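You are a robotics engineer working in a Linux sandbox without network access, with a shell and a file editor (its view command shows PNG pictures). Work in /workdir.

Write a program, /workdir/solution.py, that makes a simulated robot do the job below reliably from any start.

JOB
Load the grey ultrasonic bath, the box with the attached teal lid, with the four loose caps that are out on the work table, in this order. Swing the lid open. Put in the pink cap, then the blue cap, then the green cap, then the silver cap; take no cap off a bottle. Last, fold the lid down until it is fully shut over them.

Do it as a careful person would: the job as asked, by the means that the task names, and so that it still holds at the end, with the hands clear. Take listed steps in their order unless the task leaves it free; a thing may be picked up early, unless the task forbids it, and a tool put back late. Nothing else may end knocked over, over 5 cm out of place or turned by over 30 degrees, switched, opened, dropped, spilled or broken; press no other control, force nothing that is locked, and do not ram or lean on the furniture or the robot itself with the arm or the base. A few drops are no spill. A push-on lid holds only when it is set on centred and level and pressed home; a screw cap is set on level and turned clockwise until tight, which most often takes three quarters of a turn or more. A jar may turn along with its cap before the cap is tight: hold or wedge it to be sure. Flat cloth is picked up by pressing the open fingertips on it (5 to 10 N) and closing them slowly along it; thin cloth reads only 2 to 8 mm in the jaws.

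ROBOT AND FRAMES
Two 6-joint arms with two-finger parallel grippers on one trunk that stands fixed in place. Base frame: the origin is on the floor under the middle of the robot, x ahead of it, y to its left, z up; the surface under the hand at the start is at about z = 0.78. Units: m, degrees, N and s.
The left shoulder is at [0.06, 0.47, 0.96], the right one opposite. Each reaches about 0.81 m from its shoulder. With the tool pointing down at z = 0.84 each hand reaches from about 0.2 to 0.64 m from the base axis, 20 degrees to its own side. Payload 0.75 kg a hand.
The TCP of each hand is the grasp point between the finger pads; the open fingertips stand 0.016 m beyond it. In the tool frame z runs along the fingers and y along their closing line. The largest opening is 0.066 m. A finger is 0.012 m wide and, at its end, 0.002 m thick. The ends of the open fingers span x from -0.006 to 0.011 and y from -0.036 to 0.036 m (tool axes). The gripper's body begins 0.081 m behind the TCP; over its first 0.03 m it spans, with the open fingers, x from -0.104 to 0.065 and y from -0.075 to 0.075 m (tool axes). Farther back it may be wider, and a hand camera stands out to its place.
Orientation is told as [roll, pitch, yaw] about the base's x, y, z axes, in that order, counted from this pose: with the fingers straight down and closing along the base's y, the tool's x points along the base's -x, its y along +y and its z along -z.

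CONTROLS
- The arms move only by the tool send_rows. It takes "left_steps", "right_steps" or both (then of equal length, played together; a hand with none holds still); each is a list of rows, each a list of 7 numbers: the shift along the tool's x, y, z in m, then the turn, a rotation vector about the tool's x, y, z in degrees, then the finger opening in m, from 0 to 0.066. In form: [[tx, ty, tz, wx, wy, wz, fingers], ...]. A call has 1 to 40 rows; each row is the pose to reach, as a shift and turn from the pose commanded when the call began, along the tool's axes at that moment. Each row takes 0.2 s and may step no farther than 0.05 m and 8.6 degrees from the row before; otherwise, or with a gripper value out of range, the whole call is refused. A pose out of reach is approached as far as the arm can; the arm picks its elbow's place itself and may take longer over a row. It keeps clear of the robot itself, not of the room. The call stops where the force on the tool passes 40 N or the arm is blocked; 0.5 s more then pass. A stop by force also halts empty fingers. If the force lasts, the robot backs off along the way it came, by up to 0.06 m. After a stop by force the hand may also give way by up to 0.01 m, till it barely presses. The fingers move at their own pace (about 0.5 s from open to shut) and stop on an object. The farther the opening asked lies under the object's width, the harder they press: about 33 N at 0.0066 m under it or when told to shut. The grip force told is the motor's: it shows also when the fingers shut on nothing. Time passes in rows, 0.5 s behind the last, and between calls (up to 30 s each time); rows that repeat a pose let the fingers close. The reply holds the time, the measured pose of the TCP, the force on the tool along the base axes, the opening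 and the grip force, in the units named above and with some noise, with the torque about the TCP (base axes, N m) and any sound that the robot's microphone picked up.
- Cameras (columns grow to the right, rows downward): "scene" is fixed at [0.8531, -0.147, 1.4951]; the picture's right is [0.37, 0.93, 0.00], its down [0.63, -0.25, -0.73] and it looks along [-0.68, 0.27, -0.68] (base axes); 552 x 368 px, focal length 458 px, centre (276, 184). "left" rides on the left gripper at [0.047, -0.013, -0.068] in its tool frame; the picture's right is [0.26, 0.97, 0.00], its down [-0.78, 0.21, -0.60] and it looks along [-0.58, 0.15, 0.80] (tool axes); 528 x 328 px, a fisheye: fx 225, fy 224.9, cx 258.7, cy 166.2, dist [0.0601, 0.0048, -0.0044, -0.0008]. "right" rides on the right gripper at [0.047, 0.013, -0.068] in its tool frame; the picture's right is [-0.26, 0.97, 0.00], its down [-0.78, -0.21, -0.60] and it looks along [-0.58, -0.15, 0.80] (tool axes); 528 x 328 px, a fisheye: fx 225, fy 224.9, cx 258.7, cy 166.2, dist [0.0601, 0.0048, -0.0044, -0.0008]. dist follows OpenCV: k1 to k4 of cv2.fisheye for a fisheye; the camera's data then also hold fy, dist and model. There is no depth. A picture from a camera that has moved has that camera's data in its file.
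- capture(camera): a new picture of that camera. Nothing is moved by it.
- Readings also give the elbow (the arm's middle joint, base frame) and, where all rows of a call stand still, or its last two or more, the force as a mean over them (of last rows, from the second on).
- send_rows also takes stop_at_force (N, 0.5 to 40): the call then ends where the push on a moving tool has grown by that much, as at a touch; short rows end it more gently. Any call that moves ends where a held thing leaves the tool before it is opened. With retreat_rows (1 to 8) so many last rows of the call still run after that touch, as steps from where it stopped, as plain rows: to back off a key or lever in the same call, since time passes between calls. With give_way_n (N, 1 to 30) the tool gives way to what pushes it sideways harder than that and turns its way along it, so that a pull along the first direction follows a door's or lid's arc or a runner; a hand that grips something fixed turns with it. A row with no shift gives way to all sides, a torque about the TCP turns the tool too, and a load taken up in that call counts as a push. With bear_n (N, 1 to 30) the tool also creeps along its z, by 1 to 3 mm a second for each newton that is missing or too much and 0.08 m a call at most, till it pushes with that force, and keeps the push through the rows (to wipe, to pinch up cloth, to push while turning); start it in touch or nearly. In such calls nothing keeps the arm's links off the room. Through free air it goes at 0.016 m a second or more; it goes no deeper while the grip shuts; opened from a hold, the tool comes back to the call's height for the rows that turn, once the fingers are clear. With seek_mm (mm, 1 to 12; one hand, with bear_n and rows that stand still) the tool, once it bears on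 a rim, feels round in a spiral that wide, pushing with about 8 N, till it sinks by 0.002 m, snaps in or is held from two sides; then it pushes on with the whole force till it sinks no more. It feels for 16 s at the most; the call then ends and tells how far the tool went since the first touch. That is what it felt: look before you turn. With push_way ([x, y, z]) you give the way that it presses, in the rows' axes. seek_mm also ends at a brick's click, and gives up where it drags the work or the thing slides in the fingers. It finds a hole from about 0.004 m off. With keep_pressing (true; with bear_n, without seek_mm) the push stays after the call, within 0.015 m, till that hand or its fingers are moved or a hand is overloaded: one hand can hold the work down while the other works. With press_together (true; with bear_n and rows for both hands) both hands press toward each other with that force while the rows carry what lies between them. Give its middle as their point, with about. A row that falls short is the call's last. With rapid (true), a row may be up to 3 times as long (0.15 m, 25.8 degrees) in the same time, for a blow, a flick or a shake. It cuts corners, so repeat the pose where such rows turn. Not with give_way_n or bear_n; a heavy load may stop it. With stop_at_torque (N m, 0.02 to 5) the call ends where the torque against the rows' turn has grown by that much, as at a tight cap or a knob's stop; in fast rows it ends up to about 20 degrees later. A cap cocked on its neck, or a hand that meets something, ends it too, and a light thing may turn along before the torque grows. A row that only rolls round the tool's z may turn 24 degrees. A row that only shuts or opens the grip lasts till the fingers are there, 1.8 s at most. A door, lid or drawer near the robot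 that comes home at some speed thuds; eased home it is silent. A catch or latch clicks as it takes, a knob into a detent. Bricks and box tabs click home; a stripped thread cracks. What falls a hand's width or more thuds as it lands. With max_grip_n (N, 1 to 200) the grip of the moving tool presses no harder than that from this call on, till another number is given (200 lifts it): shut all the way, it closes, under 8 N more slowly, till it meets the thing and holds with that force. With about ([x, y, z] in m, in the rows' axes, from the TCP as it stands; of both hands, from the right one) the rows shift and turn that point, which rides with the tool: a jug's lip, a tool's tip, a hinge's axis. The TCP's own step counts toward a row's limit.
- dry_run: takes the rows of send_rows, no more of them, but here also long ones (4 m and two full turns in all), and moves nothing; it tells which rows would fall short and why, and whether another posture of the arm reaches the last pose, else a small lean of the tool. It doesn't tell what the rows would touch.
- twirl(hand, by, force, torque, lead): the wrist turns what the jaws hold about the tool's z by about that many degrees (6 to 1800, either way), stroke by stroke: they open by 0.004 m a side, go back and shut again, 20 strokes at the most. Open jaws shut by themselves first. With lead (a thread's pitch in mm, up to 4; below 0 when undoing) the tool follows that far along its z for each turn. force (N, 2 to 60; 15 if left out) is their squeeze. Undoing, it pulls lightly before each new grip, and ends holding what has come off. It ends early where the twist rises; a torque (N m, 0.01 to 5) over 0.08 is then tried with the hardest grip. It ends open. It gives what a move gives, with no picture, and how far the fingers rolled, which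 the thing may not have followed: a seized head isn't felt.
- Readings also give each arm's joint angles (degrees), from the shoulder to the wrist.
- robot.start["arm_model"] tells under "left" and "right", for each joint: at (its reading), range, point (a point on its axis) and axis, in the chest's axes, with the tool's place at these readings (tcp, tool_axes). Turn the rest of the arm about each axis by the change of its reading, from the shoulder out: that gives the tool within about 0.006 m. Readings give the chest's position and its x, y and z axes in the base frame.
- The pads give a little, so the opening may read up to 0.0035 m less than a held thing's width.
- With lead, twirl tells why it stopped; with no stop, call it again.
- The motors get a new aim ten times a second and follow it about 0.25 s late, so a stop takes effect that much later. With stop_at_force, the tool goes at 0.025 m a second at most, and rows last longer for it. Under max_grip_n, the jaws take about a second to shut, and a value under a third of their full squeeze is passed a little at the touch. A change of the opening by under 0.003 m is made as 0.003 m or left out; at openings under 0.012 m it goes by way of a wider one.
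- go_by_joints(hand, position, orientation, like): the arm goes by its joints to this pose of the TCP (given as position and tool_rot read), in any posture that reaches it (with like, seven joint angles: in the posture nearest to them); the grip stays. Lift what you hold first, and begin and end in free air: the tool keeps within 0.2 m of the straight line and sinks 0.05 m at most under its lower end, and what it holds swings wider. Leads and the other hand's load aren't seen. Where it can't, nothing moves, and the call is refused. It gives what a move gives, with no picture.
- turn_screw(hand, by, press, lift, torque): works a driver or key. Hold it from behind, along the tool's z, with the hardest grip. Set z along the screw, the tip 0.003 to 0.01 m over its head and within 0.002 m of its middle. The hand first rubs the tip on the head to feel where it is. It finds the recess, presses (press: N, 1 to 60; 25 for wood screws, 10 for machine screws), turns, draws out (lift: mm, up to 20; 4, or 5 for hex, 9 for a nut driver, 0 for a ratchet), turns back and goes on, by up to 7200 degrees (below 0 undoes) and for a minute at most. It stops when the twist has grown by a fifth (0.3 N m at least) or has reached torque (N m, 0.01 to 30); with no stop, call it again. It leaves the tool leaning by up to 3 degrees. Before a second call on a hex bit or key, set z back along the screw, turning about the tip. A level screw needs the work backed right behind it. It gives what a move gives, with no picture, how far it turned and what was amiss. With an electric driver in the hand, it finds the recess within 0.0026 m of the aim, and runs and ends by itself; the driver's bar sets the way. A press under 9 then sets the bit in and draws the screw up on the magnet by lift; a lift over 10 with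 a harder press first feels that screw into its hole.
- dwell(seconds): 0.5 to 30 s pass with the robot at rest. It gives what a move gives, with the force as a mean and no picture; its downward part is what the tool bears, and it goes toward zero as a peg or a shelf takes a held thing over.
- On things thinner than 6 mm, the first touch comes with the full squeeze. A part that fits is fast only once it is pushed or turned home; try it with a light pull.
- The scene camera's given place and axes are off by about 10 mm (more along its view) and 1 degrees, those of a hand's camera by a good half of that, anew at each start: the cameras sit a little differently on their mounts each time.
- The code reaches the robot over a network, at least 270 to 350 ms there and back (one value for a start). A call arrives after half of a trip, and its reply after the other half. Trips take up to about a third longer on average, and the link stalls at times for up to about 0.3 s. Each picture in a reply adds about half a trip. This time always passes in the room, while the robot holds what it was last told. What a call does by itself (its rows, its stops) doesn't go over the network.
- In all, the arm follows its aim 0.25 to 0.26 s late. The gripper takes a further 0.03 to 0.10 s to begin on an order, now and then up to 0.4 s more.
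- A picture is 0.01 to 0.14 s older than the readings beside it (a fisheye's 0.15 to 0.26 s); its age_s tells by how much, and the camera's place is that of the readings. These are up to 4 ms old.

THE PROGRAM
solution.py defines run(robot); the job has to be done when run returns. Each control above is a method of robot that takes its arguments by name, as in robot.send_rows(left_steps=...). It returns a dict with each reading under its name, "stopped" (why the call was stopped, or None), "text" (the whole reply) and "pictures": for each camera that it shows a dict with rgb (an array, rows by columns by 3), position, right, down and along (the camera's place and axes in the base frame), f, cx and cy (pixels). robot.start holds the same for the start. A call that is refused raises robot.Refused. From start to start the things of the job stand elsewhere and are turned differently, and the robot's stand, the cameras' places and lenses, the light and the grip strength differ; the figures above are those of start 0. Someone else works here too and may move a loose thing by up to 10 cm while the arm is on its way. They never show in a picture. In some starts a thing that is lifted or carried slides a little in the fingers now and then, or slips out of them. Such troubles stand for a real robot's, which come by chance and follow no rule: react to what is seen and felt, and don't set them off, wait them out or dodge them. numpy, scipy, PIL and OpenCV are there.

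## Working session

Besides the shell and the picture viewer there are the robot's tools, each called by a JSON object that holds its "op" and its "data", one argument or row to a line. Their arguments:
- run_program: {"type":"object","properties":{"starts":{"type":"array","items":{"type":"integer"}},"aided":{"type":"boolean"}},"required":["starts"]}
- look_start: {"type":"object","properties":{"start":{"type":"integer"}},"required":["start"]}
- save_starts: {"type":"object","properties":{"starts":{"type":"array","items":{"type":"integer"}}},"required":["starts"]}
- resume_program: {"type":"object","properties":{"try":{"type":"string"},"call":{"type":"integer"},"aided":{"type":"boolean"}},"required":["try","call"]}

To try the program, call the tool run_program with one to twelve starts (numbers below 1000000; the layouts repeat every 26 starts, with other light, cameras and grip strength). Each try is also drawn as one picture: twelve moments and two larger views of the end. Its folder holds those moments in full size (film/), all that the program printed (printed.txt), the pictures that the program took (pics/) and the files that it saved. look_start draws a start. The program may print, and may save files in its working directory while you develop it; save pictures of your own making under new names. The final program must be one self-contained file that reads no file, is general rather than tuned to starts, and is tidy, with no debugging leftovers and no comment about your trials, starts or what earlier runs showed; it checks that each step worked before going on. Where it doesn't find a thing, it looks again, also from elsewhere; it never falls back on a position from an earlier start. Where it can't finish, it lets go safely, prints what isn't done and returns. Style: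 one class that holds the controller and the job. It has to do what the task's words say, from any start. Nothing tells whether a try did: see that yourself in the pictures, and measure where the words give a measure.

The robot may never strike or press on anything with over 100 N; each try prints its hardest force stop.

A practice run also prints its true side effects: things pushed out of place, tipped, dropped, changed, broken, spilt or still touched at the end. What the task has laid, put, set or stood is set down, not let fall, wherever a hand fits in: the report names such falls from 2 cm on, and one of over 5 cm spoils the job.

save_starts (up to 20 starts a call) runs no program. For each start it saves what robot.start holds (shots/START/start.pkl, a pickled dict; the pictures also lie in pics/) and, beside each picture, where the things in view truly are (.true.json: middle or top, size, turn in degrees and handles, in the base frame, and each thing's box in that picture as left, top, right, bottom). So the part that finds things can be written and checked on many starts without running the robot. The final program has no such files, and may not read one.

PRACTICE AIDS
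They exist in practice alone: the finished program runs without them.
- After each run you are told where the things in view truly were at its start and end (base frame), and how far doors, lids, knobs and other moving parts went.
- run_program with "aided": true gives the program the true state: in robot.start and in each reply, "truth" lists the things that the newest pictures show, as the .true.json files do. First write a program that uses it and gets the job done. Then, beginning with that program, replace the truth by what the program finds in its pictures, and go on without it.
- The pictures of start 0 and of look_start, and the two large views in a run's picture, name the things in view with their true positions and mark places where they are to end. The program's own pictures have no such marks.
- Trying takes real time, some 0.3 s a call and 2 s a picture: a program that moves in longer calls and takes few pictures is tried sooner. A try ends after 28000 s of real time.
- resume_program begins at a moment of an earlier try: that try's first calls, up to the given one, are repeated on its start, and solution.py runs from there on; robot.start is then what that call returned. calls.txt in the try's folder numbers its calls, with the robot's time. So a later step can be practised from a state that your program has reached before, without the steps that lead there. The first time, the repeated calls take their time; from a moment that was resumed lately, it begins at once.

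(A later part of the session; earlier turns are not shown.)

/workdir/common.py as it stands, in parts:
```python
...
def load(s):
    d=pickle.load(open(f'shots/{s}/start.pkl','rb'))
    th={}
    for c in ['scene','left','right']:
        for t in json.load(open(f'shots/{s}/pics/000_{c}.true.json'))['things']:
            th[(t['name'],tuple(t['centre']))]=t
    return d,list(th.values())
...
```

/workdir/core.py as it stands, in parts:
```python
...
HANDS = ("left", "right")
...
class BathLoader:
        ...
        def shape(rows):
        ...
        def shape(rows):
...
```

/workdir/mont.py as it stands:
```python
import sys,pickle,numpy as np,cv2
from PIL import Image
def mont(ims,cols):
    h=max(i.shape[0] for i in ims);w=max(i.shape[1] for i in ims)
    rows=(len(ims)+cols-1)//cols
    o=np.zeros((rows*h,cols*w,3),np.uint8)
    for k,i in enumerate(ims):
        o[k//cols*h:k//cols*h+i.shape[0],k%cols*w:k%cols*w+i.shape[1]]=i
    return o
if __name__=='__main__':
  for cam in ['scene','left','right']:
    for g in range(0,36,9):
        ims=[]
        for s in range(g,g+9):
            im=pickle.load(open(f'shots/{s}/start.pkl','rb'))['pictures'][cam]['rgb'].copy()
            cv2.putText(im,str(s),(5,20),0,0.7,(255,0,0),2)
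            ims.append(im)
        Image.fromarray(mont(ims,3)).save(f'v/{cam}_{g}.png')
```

View /workdir/runs/013_start0/film.png

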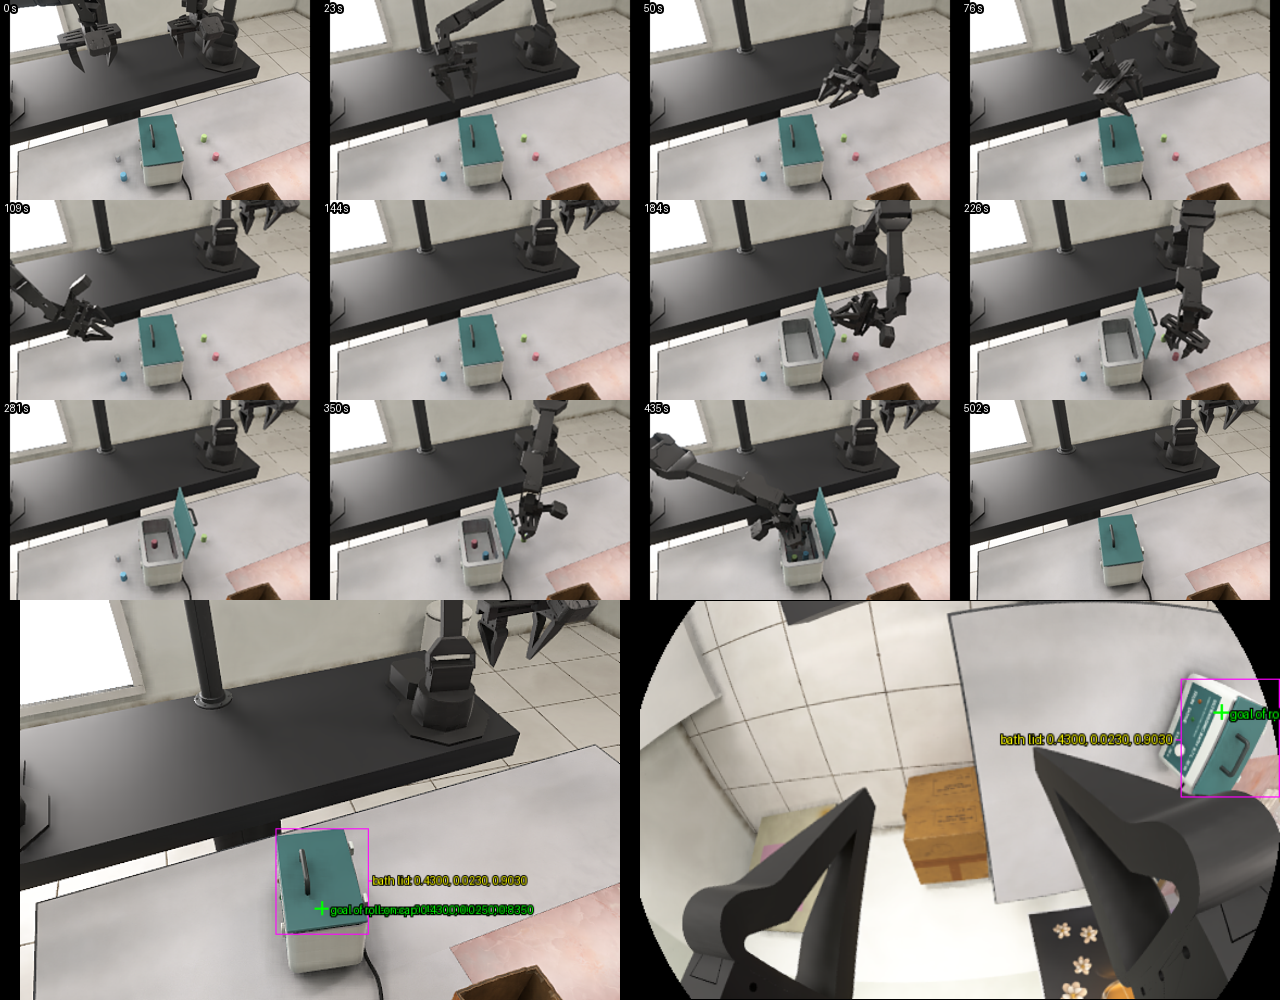

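```bash
cd /workdir; cut -c1-260 runs/013_start0/trace.txt
```

```text
   0    0.0 calibrate()
   3    6.5   grip(left, 0.0300) = 0.0300 [0.0s]
   5    8.8   grip(left, 0.0660) = 0.0660 [0.0s]
   7   12.2   grip(right, 0.0300) = 0.0300 [0.0s]
   9   14.3   grip(right, 0.0660) = 0.0660 [0.0s]
  11    0.0   look[4] scene ['blue', 'green', 'lid', 'pink'] bath(0.4369,0.0197,-12.6) lid -0.0 p(0.499,0.194) b(0.457,-0.108) g(0.418,0.194) | +(lid,0.94,2.8) +(pink,1.0,0.3) pink:0.87 +(blue,1.0,0.1) blue:0.88 +(green,0.83,0.8) green:0.83
  14    0.0   look[5] left ['green', 'lid'] bath(0.4309,0.0264,-12.8) lid 0.1 p(0.494,0.200) b(0.450,-0.102) g(0.414,0.200) | +(lid,0.82,4.6) pink:0.00 blue:0.00 +(green,1.0,0.7) green:0.85 silver:0.39
  18    0.0   look[6] left ['lid'] bath(0.4261,0.0293,-12.5) lid 0.3 p(0.488,0.204) b(0.446,-0.099) g(0.408,0.203) | +(lid,0.64,6.4) pink:0.00 blue:0.00 green:0.00 silver:0.35
  22    0.0   look[7] left ['lid'] bath(0.4277,0.0299,-12.8) lid 0.3 p(0.490,0.204) b(0.447,-0.098) g(0.410,0.204) | +(lid,0.72,4.5) pink:0.00 blue:0.00 green:0.21 silver:0.42
  24    0.0   look[8] left ['green', 'lid', 'pink'] bath(0.4252,0.0285,-12.7) lid 0.5 p(0.486,0.202) b(0.444,-0.099) g(0.406,0.201) | +(lid,0.6,3.9) +(pink,0.54,2.4) pink:0.85 blue:0.00 +(green,0.58,0.9) green:0.86 silver:0.44
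  29    0.0   look[9] left ['blue', 'lid', 'silver'] bath(0.4249,0.0263,-12.6) lid 0.5 p(0.485,0.199) b(0.444,-0.101) g(0.405,0.199) s(0.375,-0.098) | +(lid,0.85,7.3) pink:0.12 +(blue,0.54,1.1) blue:0.82 green:0.00 +(silver,0.88,0.5) silver:0.68
  33    0.0   look[10] right ['blue', 'lid', 'pink', 'silver'] bath(0.4220,0.0241,-13.0) lid 0.5 p(0.484,0.196) b(0.441,-0.103) g(0.403,0.197) s(0.372,-0.101) | +(lid,0.89,2.9) +(pink,0.92,1.1) pink:0.85 +(blue,0.83,2.5) blue:0.86 green:0.17 +(silver,0.75,3.0)
  37    0.0   look[11] right ['lid'] bath(0.4232,0.0255,-12.8) lid 0.3 p(0.484,0.198) b(0.442,-0.101) g(0.404,0.198) s(0.374,-0.100) | +(lid,0.88,8.8) pink:0.00 blue:0.00 green:0.00 silver:0.00
  39    0.0   look[12] right ['lid'] bath(0.4240,0.0259,-12.7) lid 0.2 p(0.485,0.198) b(0.443,-0.101) g(0.404,0.198) s(0.375,-0.099) | +(lid,0.6,6.1) pink:0.00 blue:0.00 green:0.00 silver:0.00
  43    0.0   look[13] right ['blue', 'lid', 'silver'] bath(0.4237,0.0262,-12.7) lid 0.0 p(0.485,0.199) b(0.443,-0.100) g(0.404,0.199) s(0.374,-0.098) | +(lid,0.78,9.3) pink:0.00 +(blue,0.58,1.2) blue:0.91 green:0.00 +(silver,0.67,1.7) silver:0.45
  46    0.0   look[14] right ['blue', 'lid', 'silver'] bath(0.4239,0.0265,-12.7) lid -0.0 p(0.485,0.199) b(0.444,-0.099) g(0.404,0.199) sL(0.377,-0.092) | +(lid,0.86,2.2) pink:0.00 +(blue,0.5,1.8) blue:0.87 green:0.00 +(silver,0.62,0.0) silver:0.52
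  46    0.0 set_lid(1.6930, fn)
  46    0.0   swing_lid(1.6930)
  47  143.6     plan_leg(left, bar, 1.6930) = <left bar c=0.2 [0.481, -0.001, 0.039, 0.016, -0.177, -0.11]> [0.7s]
  47  143.6     plan_leg(right, bar, 1.6930) = <right bar c=1230.7 [0.699, -0.007, -0.792, -0.762, -1.031, -1.571]> [0.1s]
  47  143.6     take_lid(<left bar c=0.2 [0.481, -0.001, 0.039, 0.016, -0.177, -0.11]>)
  49    0.0       look[15] left ['blue', 'green', 'lid', 'pink', 'silver'] bath(0.4239,0.0268,-12.6) lid -0.1 p(0.484,0.200) b(0.443,-0.099) g(0.404,0.200) sL(0.376,-0.100) | +(lid,0.71,1.3) +(pink,0.75,1.3) pink:0.89 +(blue,0.58,4.7) blue:0.87 +(green,0.92,0.
  50  154.3       grip(left, 0.0240) = 0.0231 [0.0s]
  54  160.2       reach left -> True calls 4 miss [-0.9  1.4 -5.8]
  58  165.7       reach left -> True calls 4 miss [0.1 0.3 0.4]
  59  168.6       grip(left, 0.0000, 8) = 0.0056 [0.0s]
  59  168.6       = True
  59  168.6     carry_lid(<left bar c=0.2 [0.481, -0.001, 0.039, 0.016, -0.177, -0.11]>, arr(8, 6), 1.6930)
  62  184.3       = True
  62  184.3     leave_lid(left)
  63  185.9       grip(left, 0.0200) = 0.0205 [0.0s]
  64  188.1     = left
  64  188.1   measure_lid(left)
  65    0.0     look[16] scene ['blue', 'green', 'lid', 'pink', 'silver'] bath(0.4211,0.0246,-12.6) lid 97.5 p(0.484,0.200) b(0.443,-0.099) g(0.404,0.200) s(0.372,-0.100) | +(lid,0.79,3.3) +(pink,0.96,0.0) pink:0.87 +(blue,0.88,0.2) blue:0.88 +(green,0.79,0.0)
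  69    0.0     look[17] left ['blue', 'lid'] bath(0.4233,0.0244,-12.7) lid 97.4 p(0.485,0.200) b(0.443,-0.100) g(0.405,0.199) s(0.372,-0.100) | +(lid,0.81,11.5) pink:0.00 +(blue,0.92,2.2) blue:0.87 green:0.00 silver:0.32
  69    0.0 load_cap(pink)
  71  212.8   plan_put(left, pink) = <left  c=6.7 [-0.021, -0.008, 0.008, -1.814, 0.022, 0.106, 0.19]> [0.6s]
  71  212.8   plan_put(right, pink) = <right  c=1.8 [0.022, 0.019, 0.001, -1.726, 0.315, 0.047, 0.44]> [0.5s]
  71  212.8   plan_pick(left, pink, 0.0224) = <left  c=0.1 [1.926, 0.021, 0.002, 0.0]> [0.3s]
  71  212.8   plan_pick(right, pink, 0.3150) = <right  c=1180.8 [-2.321, 0.96, -0.107, 0.448]> [0.0s]
  71  212.8   plan_put(left, pink, [[0.004, -0.0, 0.013], [0.021, 0.0, -1.0]]) = <left  c=5.2 [-0.021, -0.008, 0.004, -1.788, 0.005, 0.068, 0.79]> [0.6s]
  71  212.8   plan_transfer(pink, True) = [<left  c=0.1 [1.926, 0.021, 0.002, 0.0]>, <left  c=5.2 [-0.021, -0.008, 0.004, -1.788, 0.005, 0.068, 0.79]>] [2.1s]
  71  212.8   pick_cap(pink, <left  c=0.1 [1.926, 0.021, 0.002, 0.0]>)
  74    0.0     look[18] left ['green', 'pink'] bath(0.4234,0.0244,-12.7) lid 97.4 p(0.486,0.199) b(0.443,-0.100) g(0.405,0.200) s(0.372,-0.100) | -None +(pink,0.54,2.2) pink:0.85 blue:0.00 +(green,0.79,7.8) green:0.80 silver:0.00
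  74    0.0     cap_stays(pink, left) = True [0.3s]
  76  227.3     reach left -> True calls 2 miss [ 1.6 -1.2  0.2]
  77    0.0     look[19] left ['pink'] bath(0.4234,0.0243,-12.7) lid 97.4 p(0.485,0.198) b(0.443,-0.100) g(0.404,0.200) s(0.372,-0.100) | -None +(pink,0.58,4.1) pink:0.87 blue:0.00 green:0.00 silver:0.00
  77    0.0     cap_stays(pink, left) = True [0.3s]
  81  233.6     reach left -> True calls 4 miss [-0.5  0.5 -1.5]
  82  235.9     grip(left, 0.0000) = 0.0182 [0.0s]
  83  238.2     = [[0.005, -0.0, 0.012], [0.017, -0.0, -1.0]]
  83  238.2   deliver(pink, <left  c=5.2 [-0.021, -0.008, 0.004, -1.788, 0.005, 0.068, 0.79]>, [[0.005, -0.0, 0.012], [0.017, -0.0, -1.0]])
  83  238.2     put_cap(pink, <left  c=5.2 [-0.021, -0.008, 0.004, -1.788, 0.005, 0.068, 0.79]>)
  87    0.0       look[20] left ['lid'] bath(0.4236,0.0242,-12.7) lid 97.4 b(0.443,-0.100) g(0.404,0.200) s(0.372,-0.100) | +(lid,0.21,1.1) blue:0.00 green:0.00 silver:0.09
  91  259.6       reach left -> True calls 4 miss [0.1 0.4 0.4]
  93  262.9       reach left -> True calls 2 miss [ 0.  -0.1  0.6]
  94  264.5       reach left -> True calls 1 miss [ 0.3 -1.   1. ]
  95  265.9       grip(left, 0.0280) = 0.0281 [0.0s]
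  96  269.2       = True
  97  270.8     grip(left, 0.0660) = 0.0660 [0.0s]
  98    0.0     look[21] left ['lid', 'pink'] bath(0.4237,0.0241,-12.8) lid 97.4 pT(0.400,0.020) b(0.443,-0.100) g(0.404,0.200) s(0.372,-0.100) | +(lid,0.21,0.9) +(pink,0.54,0.3) pink:0.79 blue:0.03 green:0.00 silver:0.36
  98    0.0 load_cap(blue)
  99  273.1   !! STOPPED send_rows: stopped in row 3 (left hand): the force on the tool passed its limit at 40 N (the readings are from after the stop); the commanded pose is now the measured one
 102  282.6   plan_put(left, blue) = <left  c=7.7 [0.027, -0.003, 0.002, -1.978, 0.132, 0.282, 0.55]> [0.7s]
 102  282.6   plan_put(right, blue) = <right  c=2.7 [0.018, 0.019, 0.004, -1.762, 0.316, -0.015, 0.019]> [0.6s]
 102  282.6   plan_pick(left, blue, 0.1317) = <left  c=162.9 [2.743, 0.605, 0.071, 0.797]> [0.2s]
 102  282.6   plan_pick(right, blue, 0.3164) = <right  c=0.1 [-1.556, 0.285, -0.0, 0.004]> [0.3s]
 102  282.6   plan_put(right, blue, [[0.002, 0.0, 0.013], [0.282, -0.0, -0.96]]) = <right  c=2.1 [0.028, 0.018, 0.001, -1.755, 0.309, 0.124, 0.211]> [0.5s]
 102  282.6   plan_transfer(blue, True) = [<right  c=0.1 [-1.556, 0.285, -0.0, 0.004]>, <right  c=2.1 [0.028, 0.018, 0.001, -1.755, 0.309, 0.124, 0.211]>] [2.2s]
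 102  282.6   pick_cap(blue, <right  c=0.1 [-1.556, 0.285, -0.0, 0.004]>)
 105    0.0     look[22] right ['blue', 'silver'] bath(0.4238,0.0241,-12.7) lid 97.3 pT(0.400,0.020) b(0.443,-0.100) g(0.405,0.200) s(0.373,-0.100) | -None pink:0.00 +(blue,0.71,10.4) blue:0.85 green:0.00 +(silver,0.83,3.1) silver:0.72
 105    0.0     cap_stays(blue, right) = True [0.4s]
 106  295.3     reach right -> True calls 1 miss [-0.6 -2.2 -1.7]
 107    0.0     look[23] right ['blue', 'silver'] bath(0.4241,0.0242,-12.6) lid 97.3 pT(0.400,0.020) b(0.444,-0.100) g(0.405,0.200) s(0.374,-0.100) | -None pink:0.00 +(blue,0.58,6.8) blue:0.76 green:0.00 +(silver,0.88,0.5) silver:0.67
 107    0.0     cap_stays(blue, right) = True [0.3s]
 108  297.7     reach right -> True calls 1 miss [-0.2 -0.3  0.4]
 109  299.9     grip(right, 0.0000) = 0.0195 [0.0s]
 110  302.2     = [[0.003, 0.0, 0.014], [0.28, -0.0, -0.96]]
 110  302.2   deliver(blue, <right  c=2.1 [0.028, 0.018, 0.001, -1.755, 0.309, 0.124, 0.211]>, [[0.003, 0.0, 0.014], [0.28, -0.0, -0.96]])
 110  302.2     put_cap(blue, <right  c=2.1 [0.028, 0.018, 0.001, -1.755, 0.309, 0.124, 0.211]>)
 112    0.0       look[24] right ['lid', 'pink', 'silver'] bath(0.4243,0.0244,-12.7) lid 97.3 pT(0.403,0.019) g(0.405,0.200) s(0.374,-0.099) | +(lid,0.42,1.8) +(pink,0.79,3.1) pink:0.90 green:0.00 +(silver,0.62,0.5) silver:0.48
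 116  313.6       reach right -> True calls 4 miss [-1.  -0.1 -5.4]
 120  319.5       reach right -> True calls 4 miss [-1.2 -0.8  1.4]
 121  321.0       reach right -> True calls 1 miss [-0.6 -1.9 -0.1]
 122  322.5       grip(right, 0.0280) = 0.0277 [0.0s]
 123  325.5       = True
 124  327.3     grip(right, 0.0660) = 0.0657 [0.0s]
 125    0.0     look[25] right ['blue', 'lid', 'pink', 'silver'] bath(0.4244,0.0245,-12.7) lid 97.2 pT(0.404,0.019) bT(0.456,0.034) g(0.405,0.201) s(0.374,-0.099) | +(lid,0.42,1.0) +(pink,0.54,2.9) pink:0.88 +(blue,0.96,0.0) blue:0.94 green:0.00 +(silver,0.92,
 125    0.0 load_cap(green)
 127  336.1   plan_put(left, green) = <left  c=9.7 [0.039, -0.013, 0.007, -1.843, -0.04, 0.228, 0.2]> [0.6s]
 127  336.1   plan_put(right, green) = <right  c=8.1 [-0.01, 0.017, 0.005, -1.765, 0.314, 0.064, 0.162]> [0.5s]
 127  336.1   plan_pick(left, green, -0.0403) = <left  c=0.0 [1.143, -0.034, 0.0, 0.0]> [0.3s]
 127  336.1   plan_pick(right, green, 0.3143) = <right  c=490.3 [-2.352, 0.96, -0.255, 1.0]> [0.0s]
 127  336.1   plan_put(left, green, [[0.004, -0.0, 0.013], [-0.034, 0.0, -0.999]]) = <left  c=9.4 [0.033, -0.018, 0.003, -1.861, -0.076, 0.201, 0.361]> [0.5s]
 127  336.1   plan_transfer(green, True) = [<left  c=0.0 [1.143, -0.034, 0.0, 0.0]>, <left  c=9.4 [0.033, -0.018, 0.003, -1.861, -0.076, 0.201, 0.361]>] [2.0s]
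 127  336.1   pick_cap(green, <left  c=0.0 [1.143, -0.034, 0.0, 0.0]>)
 130    0.0     look[26] left ['green'] bath(0.4244,0.0245,-12.7) lid 97.3 pT(0.404,0.019) bT(0.456,0.034) g(0.405,0.200) s(0.374,-0.099) | -None pink:0.00 blue:0.00 +(green,0.79,1.2) green:0.89 silver:0.00
 130    0.0     cap_stays(green, left) = True [0.3s]
 131  350.0     reach left -> True calls 1 miss [-0.2  0.1  0.7]
 132    0.0     look[27] left ['green'] bath(0.4244,0.0245,-12.7) lid 97.3 pT(0.404,0.019) bT(0.456,0.034) g(0.405,0.200) s(0.374,-0.099) | -None pink:0.00 blue:0.00 +(green,0.67,3.4) green:0.85 silver:0.00
 132    0.0     cap_stays(green, left) = True [0.3s]
 133  352.2     reach left -> True calls 1 miss [-0.4  0.  -0.9]
 134  354.6     grip(left, 0.0000) = 0.0185 [0.0s]
 135  356.9     = [[0.004, -0.0, 0.013], [-0.042, 0.0, -0.999]]
 135  356.9   deliver(green, <left  c=9.4 [0.033, -0.018, 0.003, -1.861, -0.076, 0.201, 0.361]>, [[0.004, -0.0, 0.013], [-0.042, 0.0, -0.999]])
 135  356.9     put_cap(green, <left  c=9.4 [0.033, -0.018, 0.003, -1.861, -0.076, 0.201, 0.361]>)
 140    0.0       look[28] left ['blue', 'pink'] bath(0.4243,0.0245,-12.7) lid 97.3 pT(0.403,0.019) bT(0.456,0.035) s(0.374,-0.099) | -None +(pink,0.46,0.3) pink:0.89 +(blue,0.54,0.9) blue:0.79 silver:0.25
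 142  380.3       reach left -> True calls 2 miss [ 0.3  1.1 -0.4]
 144  383.4       reach left -> True calls 2 miss [-0.3 -0.6 -1.3]
 145  384.9       reach left -> True calls 1 miss [-0.8  0.2  1.5]
 146  386.4       grip(left, 0.0280) = 0.0287 [0.0s]
 147  389.5       = True
 148  391.1     grip(left, 0.0660) = 0.0657 [0.0s]
 149    0.0     look[29] left ['blue', 'green', 'pink'] bath(0.4242,0.0245,-12.7) lid 97.3 pT(0.403,0.019) bT(0.456,0.035) gT(0.456,-0.003) s(0.373,-0.099) | -None +(pink,0.54,0.1) pink:0.82 +(blue,0.46,0.2) blue:0.77 -None -None green:0.75 silver:0.31
 149    0.0 load_cap(silver)
 151  400.1   plan_put(left, silver) = <left  c=7.0 [-0.011, 0.018, 0.003, -1.771, 0.283, 0.252, 0.898]> [0.6s]
 151  400.1   plan_put(right, silver) = <right  c=5.3 [-0.03, 0.019, 0.008, -1.678, 0.337, 0.009, 0.645]> [0.5s]
 151  400.1   plan_pick(left, silver, 0.2828) = <left  c=11.0 [-1.27, -0.274, 0.16, 0.371]> [0.2s]
 151  400.1   plan_pick(right, silver, 0.3371) = <right  c=0.2 [-1.585, 0.303, -0.001, 0.002]> [0.3s]
 151  400.1   plan_put(left, silver, [[0.005, -0.0, 0.013], [-0.271, 0.0, -0.963]]) = <left  c=13.3 [-0.012, 0.021, 0.001, -1.714, 0.252, 0.229, 0.829]> [0.5s]
 151  400.1   plan_put(right, silver, [[0.002, 0.0, 0.013], [0.298, -0.0, -0.955]]) = <right  c=3.5 [-0.025, 0.02, 0.002, -1.708, 0.331, -0.004, 0.025]> [0.5s]
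 151  400.1   plan_transfer(silver, True) = [<right  c=0.2 [-1.585, 0.303, -0.001, 0.002]>, <right  c=3.5 [-0.025, 0.02, 0.002, -1.708, 0.331, -0.004, 0.025]>] [2.5s]
 151  400.1   pick_cap(silver, <right  c=0.2 [-1.585, 0.303, -0.001, 0.002]>)
 154    0.0     look[30] right ['silver'] bath(0.4243,0.0245,-12.6) lid 97.3 pT(0.403,0.018) bT(0.456,0.035) gT(0.456,-0.003) s(0.374,-0.099) | -None pink:0.00 blue:0.00 green:0.00 +(silver,0.62,1.2) silver:0.96
 154    0.0     cap_stays(silver, right) = True [0.3s]
 155  412.7     reach right -> True calls 1 miss [ 0.9 -1.2  1. ]
 156    0.0     look[31] right ['silver'] bath(0.4242,0.0243,-12.6) lid 97.3 pT(0.403,0.018) bT(0.456,0.034) gT(0.456,-0.003) s(0.373,-0.101) | -None pink:0.00 blue:0.00 green:0.00 +(silver,0.71,8.9) silver:0.71
 156    0.0     cap_stays(silver, right) = True [0.3s]
 157  415.1     reach right -> True calls 1 miss [-0.   0.5 -0.5]
 158  417.4     grip(right, 0.0000) = 0.0158 [0.0s]
 159  419.7     = [[0.002, 0.0, 0.013], [0.296, 0.0, -0.955]]
 159  419.7   deliver(silver, <right  c=3.5 [-0.025, 0.02, 0.002, -1.708, 0.331, -0.004, 0.025]>, [[0.002, 0.0, 0.013], [0.296, 0.0, -0.955]])
 159  419.7     put_cap(silver, <right  c=3.5 [-0.025, 0.02, 0.002, -1.708, 0.331, -0.004, 0.025]>)
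 161    0.0       look[32] right ['blue', 'green', 'lid', 'pink'] bath(0.4242,0.0243,-12.6) lid 97.3 pT(0.403,0.018) bT(0.456,0.034) gT(0.455,-0.003) | +(lid,0.43,0.6) +(pink,0.46,0.5) pink:0.85 +(blue,1.0,0.2) blue:0.91 -None -None green:0.67
 163  427.9       reach right -> True calls 2 miss [ 0.5 -0.3 -0.1]
 167  433.7       reach right -> True calls 4 miss [ 1.1  0.5 -2.2]
 169  436.6       reach right -> True calls 2 miss [-0.4  0.2 -1.7]
 170  437.8       grip(right, 0.0240) = 0.0241 [0.0s]
 171  440.9       = True
 172  442.6     grip(right, 0.0660) = 0.0660 [0.0s]
 173    0.0     look[33] right ['blue', 'lid', 'pink', 'silver'] bath(0.4242,0.0243,-12.6) lid 97.3 pT(0.402,0.018) bT(0.456,0.034) gT(0.455,-0.003) sT(0.403,0.049) | +(lid,0.42,0.4) +(pink,0.67,1.5) pink:0.88 +(blue,0.79,0.3) blue:0.92 green:0.47 +(silver,0.9
 173    0.0 set_lid(0.0000, fn)
 173    0.0   swing_lid(0.0000)
 175  451.4     plan_leg(left, bar, 0.0000) = <left bar c=0.3 [0.121, -0.001, 0.01, 0.045, -0.128, -0.182]> [0.6s]
 175  451.4     plan_leg(right, bar, 0.0000) = <right bar c=1227.9 [0.708, -0.008, -0.761, -0.75, -1.571, -1.053]> [0.1s]
 175  451.4     take_lid(<left bar c=0.3 [0.121, -0.001, 0.01, 0.045, -0.128, -0.182]>)
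 178    0.0       look[34] left ['lid'] bath(0.4255,0.0231,-12.7) lid 97.3 pT(0.404,0.017) bT(0.457,0.033) gT(0.455,-0.003) sT(0.405,0.048) | +(lid,0.75,19.8) pink:0.00 blue:0.00 green:0.00 silver:0.00
 179  462.5       grip(left, 0.0240) = 0.0257 [0.0s]
 180  464.4       reach left -> True calls 1 miss [ 1.  -0.4  1.5]
 184  469.9       reach left -> True calls 4 miss [-0.5 -0.3 -3.5]
 185  473.2       grip(left, 0.0000, 8) = 0.0053 [0.0s]
 185  473.2       = True
 185  473.2     carry_lid(<left bar c=0.3 [0.121, -0.001, 0.01, 0.045, -0.128, -0.182]>, arr(8, 6), 0.0000)
 189  490.0          ## heard: thud
 189  490.0       = True
 189  490.0     leave_lid(left)
 190  491.5       grip(left, 0.0200) = 0.0205 [0.0s]
 191  493.9     = left
 191  493.9   measure_lid(left)
 192    0.0     look[35] scene ['lid'] bath(0.4264,0.0259,-12.6) lid -0.2 pT(0.404,0.017) bT(0.457,0.033) gT(0.455,-0.003) sT(0.405,0.048) | +(lid,0.88,2.4) pink:0.00 blue:0.00 green:0.00 silver:0.00
 194    0.0     look[36] left ['lid'] bath(0.4263,0.0260,-12.5) lid -0.1 pT(0.403,0.017) bT(0.457,0.033) gT(0.455,-0.003) sT(0.405,0.048) | +(lid,0.64,0.3) pink:0.00 blue:0.00 green:0.00 silver:0.00
```

```bash
cd /workdir && cat > rep.py <<'E'
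import sys,pickle,numpy as np
from core import *
np.set_printoptions(precision=3,suppress=True,linewidth=220)
R=pickle.load(open(sys.argv[1]+'/replies.pkl','rb'))
a,b=int(sys.argv[2]),int(sys.argv[3])
for n,name,k,r in R:
    if a<=n<=b and name!='capture':
        for h in HANDS:
            if h+'_steps' in k or k.get('hand')==h:
                rows=np.array(k.get(h+'_steps',[[0]*7]))
                print(n,name,h,len(rows),'t',r['t'],'pos',r[h+'_position'],'F',r[h+'_contact_force'],'gap',r[h+'_finger_gap'],'q',r[h+'_joint angles'],r['stopped'] and 'STOP')
                if len(sys.argv)>4: print(rows);print(r['text'][:1500] if r['stopped'] else '')
E
python3 rep.py runs/013_start0 94 102; python3 rep.py runs/013_start0 99 99 v; python3 rep.py runs/013_start0 185 191; ls runs/013_start0; head -30 runs/013_start0/calls.txt
```

```text
94 send_rows left 3 t 264.5 pos [0.4039, 0.0152, 0.8664] F [2.7, -5.1, 6.8] gap 0.0182 q [53.3, 48.1, 0.0, 51.6, -1.1, 77.1, -45.1] None
95 send_rows left 2 t 265.9 pos [0.4037, 0.0158, 0.8636] F [-1.0, -0.4, 3.4] gap 0.0281 q [53.3, 48.1, 0.0, 52.1, -1.1, 76.6, -45.1] None
96 send_rows left 12 t 269.2 pos [0.4012, 0.0175, 0.9664] F [-20.0, 28.1, -8.7] gap 0.0281 q [53.4, 47.1, 0.0, 34.2, -1.2, 95.9, -45.8] None
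97 send_rows left 2 t 270.8 pos [0.4015, 0.0169, 0.9646] F [8.5, -11.3, 7.3] gap 0.066 q [53.4, 47.2, 0.0, 34.3, -1.2, 95.6, -45.8] None
99 send_rows left 16 t 273.1 pos [0.4053, 0.0237, 0.9836] F [-19.2, 25.1, -11.0] gap 0.066 q [52.6, 44.2, 0.0, 36.4, -1.0, 94.7, -43.8] STOP
100 send_rows left 16 t 277.5 pos [0.3548, 0.224, 1.2195] F [13.5, -10.6, 13.1] gap 0.066 q [36.2, -3.9, 0.0, 66.4, 7.1, 94.3, -21.9] None
101 send_rows left 15 t 281.4 pos [0.2747, 0.4207, 1.1059] F [10.6, -3.2, 9.5] gap 0.066 q [12.4, -27.3, 0.0, 107.4, 0.6, 97.2, 12.0] None
102 go_by_joints left 1 t 282.6 pos [0.278, 0.4208, 1.097] F [-9.1, 3.2, -10.1] gap 0.066 q [12.5, -25.0, 0.0, 107.4, 0.3, 97.9, 12.6] None
99 send_rows left 16 t 273.1 pos [0.4053, 0.0237, 0.9836] F [-19.2, 25.1, -11.0] gap 0.066 q [52.6, 44.2, 0.0, 36.4, -1.0, 94.7, -43.8] STOP
[[  0.009   0.006  -0.042  -3.28   -3.285  -3.428   0.066]
 [  0.017   0.01   -0.064  -4.859  -5.136  -6.374   0.066]
 [  0.025   0.014  -0.086  -6.405  -7.022  -9.309   0.066]
 [  0.034   0.016  -0.108  -7.919  -8.943 -12.229   0.066]
 [  0.044   0.018  -0.129  -9.402 -10.9   -15.131   0.066]
 [  0.054   0.018  -0.15  -10.852 -12.895 -18.013   0.066]
 [  0.064   0.018  -0.171 -12.272 -14.927 -20.872   0.066]
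 [  0.075   0.017  -0.191 -13.66  -16.998 -23.704   0.066]
 [  0.086   0.015  -0.211 -15.016 -19.109 -26.508   0.066]
 [  0.098   0.012  -0.23  -16.342 -21.261 -29.28    0.066]
 [  0.121   0.012  -0.225 -15.968 -18.4   -32.598   0.066]
 [  0.144   0.01   -0.22  -15.582 -15.534 -35.931   0.066]
 [  0.167   0.008  -0.216 -15.184 -12.663 -39.275   0.066]
 [  0.19    0.004  -0.212 -14.773  -9.782 -42.627   0.066]
 [  0.212  -0.002  -0.207 -14.351  -6.89  -45.983   0.066]
 [  0.212  -0.002  -0.207 -14.351  -6.89  -45.983   0.066]]
t: 273.1
left_position: [0.4053, 0.0237, 0.9836]
left_tool_rot: [4.0, -2.7, -96.4]
left_contact_force: [-19.2, 25.1, -11.0]
left_wrist_torque: [-0.29, -0.12, 0.02]
left_finger_gap: 0.066
left_gripper_force: 0.0
left_joint angles: [52.6, 44.2, 0.0, 36.4, -1.0, 94.7, -43.8]
left_elbow: [0.2129, 0.2701, 1.134]
right_position: [0.2771, -0.4207, 1.1084]
right_tool_rot: [0.4, -2.1, -0.6]
right_contact_force: [-0.4, -0.9, -0.3]
right_wrist_torque: [0.02, 0.03, -0.01]
right_finger_gap: 0.066
right_gripper_force: 0.0
right_joint angles: [12.9, -26.4, 0.0, 106.3, -0.1, 98.0, 13.5]
right_elbow: [-0.0178, -0.4879, 1.255]
left joints allow a turn about the tool's z of: [130.0, -210.0]
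chest position: [0.0001, -0.0001, 0.9601]
chest axes: [[1.0, 0.0, 0.0], [0.0, 1.0, 0.0], [0.0, 0.0, 1.0]]
stops so far: 1, the hardest at 40 N
stopped in row 3 (left hand): the force on the tool passed its limit at 40 N (the readings are from after the stop); the commanded pose is now the measured one
185 send_rows left 2 t 473.2 pos [0.4611, 0.128, 0.9805] F [5.8, 0.2, -1.2] gap 0.0053 q [19.4, 36.9, 0.0, 98.8, 107.9, 85.5, -44.2] None
186 send_rows left 17 t 477.4 pos [0.4501, 0.0835, 0.9923] F [2.3, 0.3, -8.1] gap 0.0053 q [26.5, 25.5, 0.0, 93.4, 82.4, 60.2, -22.2] None
187 send_rows left 17 t 481.7 pos [0.441, 0.0511, 0.9847] F [-11.7, 10.8, -1.8] gap 0.0053 q [35.1, 24.9, 0.0, 82.9, 51.6, 52.3, 5.2] None
188 send_rows left 17 t 485.9 pos [0.4331, 0.0244, 0.9656] F [-5.0, 8.2, -0.3] gap 0.0053 q [43.9, 31.2, 0.0, 67.6, 21.3, 59.7, 30.3] None
189 send_rows left 16 t 490.0 pos [0.4271, 0.0047, 0.9324] F [3.7, -0.7, 5.1] gap 0.0053 q [52.6, 46.3, 0.0, 42.7, -2.7, 81.0, 44.1] None
190 send_rows left 2 t 491.5 pos [0.4243, 0.0033, 0.9319] F [-20.1, 26.0, -6.7] gap 0.0205 q [52.9, 46.6, 0.0, 42.2, -2.7, 81.6, 44.3] None
191 send_rows left 7 t 493.9 pos [0.414, 0.0086, 0.9807] F [-1.4, 2.9, -9.6] gap 0.0205 q [53.3, 44.8, 0.0, 36.2, -2.3, 89.9, 44.1] None
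calls.txt
film
film.png
ov
pics
printed.txt
replies.pkl
solution.py
trace.txt
views.pkl
1 1.7 s go_by_joints
2 3.7 s go_by_joints
3 6.5 s send_rows
4 6.9 s capture
5 8.8 s send_rows
6 9.2 s capture
7 12.2 s send_rows
8 12.5 s capture
9 14.3 s send_rows
10 14.7 s capture
11 15.4 s capture
12 19.5 s send_rows
13 22.6 s send_rows
14 23.0 s capture
15 29.1 s send_rows
16 33.9 s send_rows
17 38.5 s send_rows
18 38.9 s capture
19 45.0 s send_rows
20 50.1 s send_rows
21 55.2 s send_rows
22 55.6 s capture
23 61.5 s send_rows
24 61.8 s capture
25 67.5 s send_rows
26 71.9 s send_rows
27 76.2 s send_rows
28 80.5 s send_rows
29 80.9 s capture
30 86.5 s send_rows
```

```bash
cd /workdir && cat > ov.py <<'E'
import sys,cv2,numpy as np
from mont import mont
d=sys.argv[1];cols=int(sys.argv[2])
ims=[cv2.imread(f'{d}/ov/{int(i):03d}.jpg') for i in sys.argv[3:]]
m=mont(ims,cols)
if m.shape[1]>2200: m=cv2.resize(m,None,fx=2100/m.shape[1],fy=2100/m.shape[1],interpolation=cv2.INTER_AREA)
cv2.imwrite('v/a.png',m)
E
python3 ov.py runs/013_start0 2 20 21 25 33
```

```text
(no output)
```

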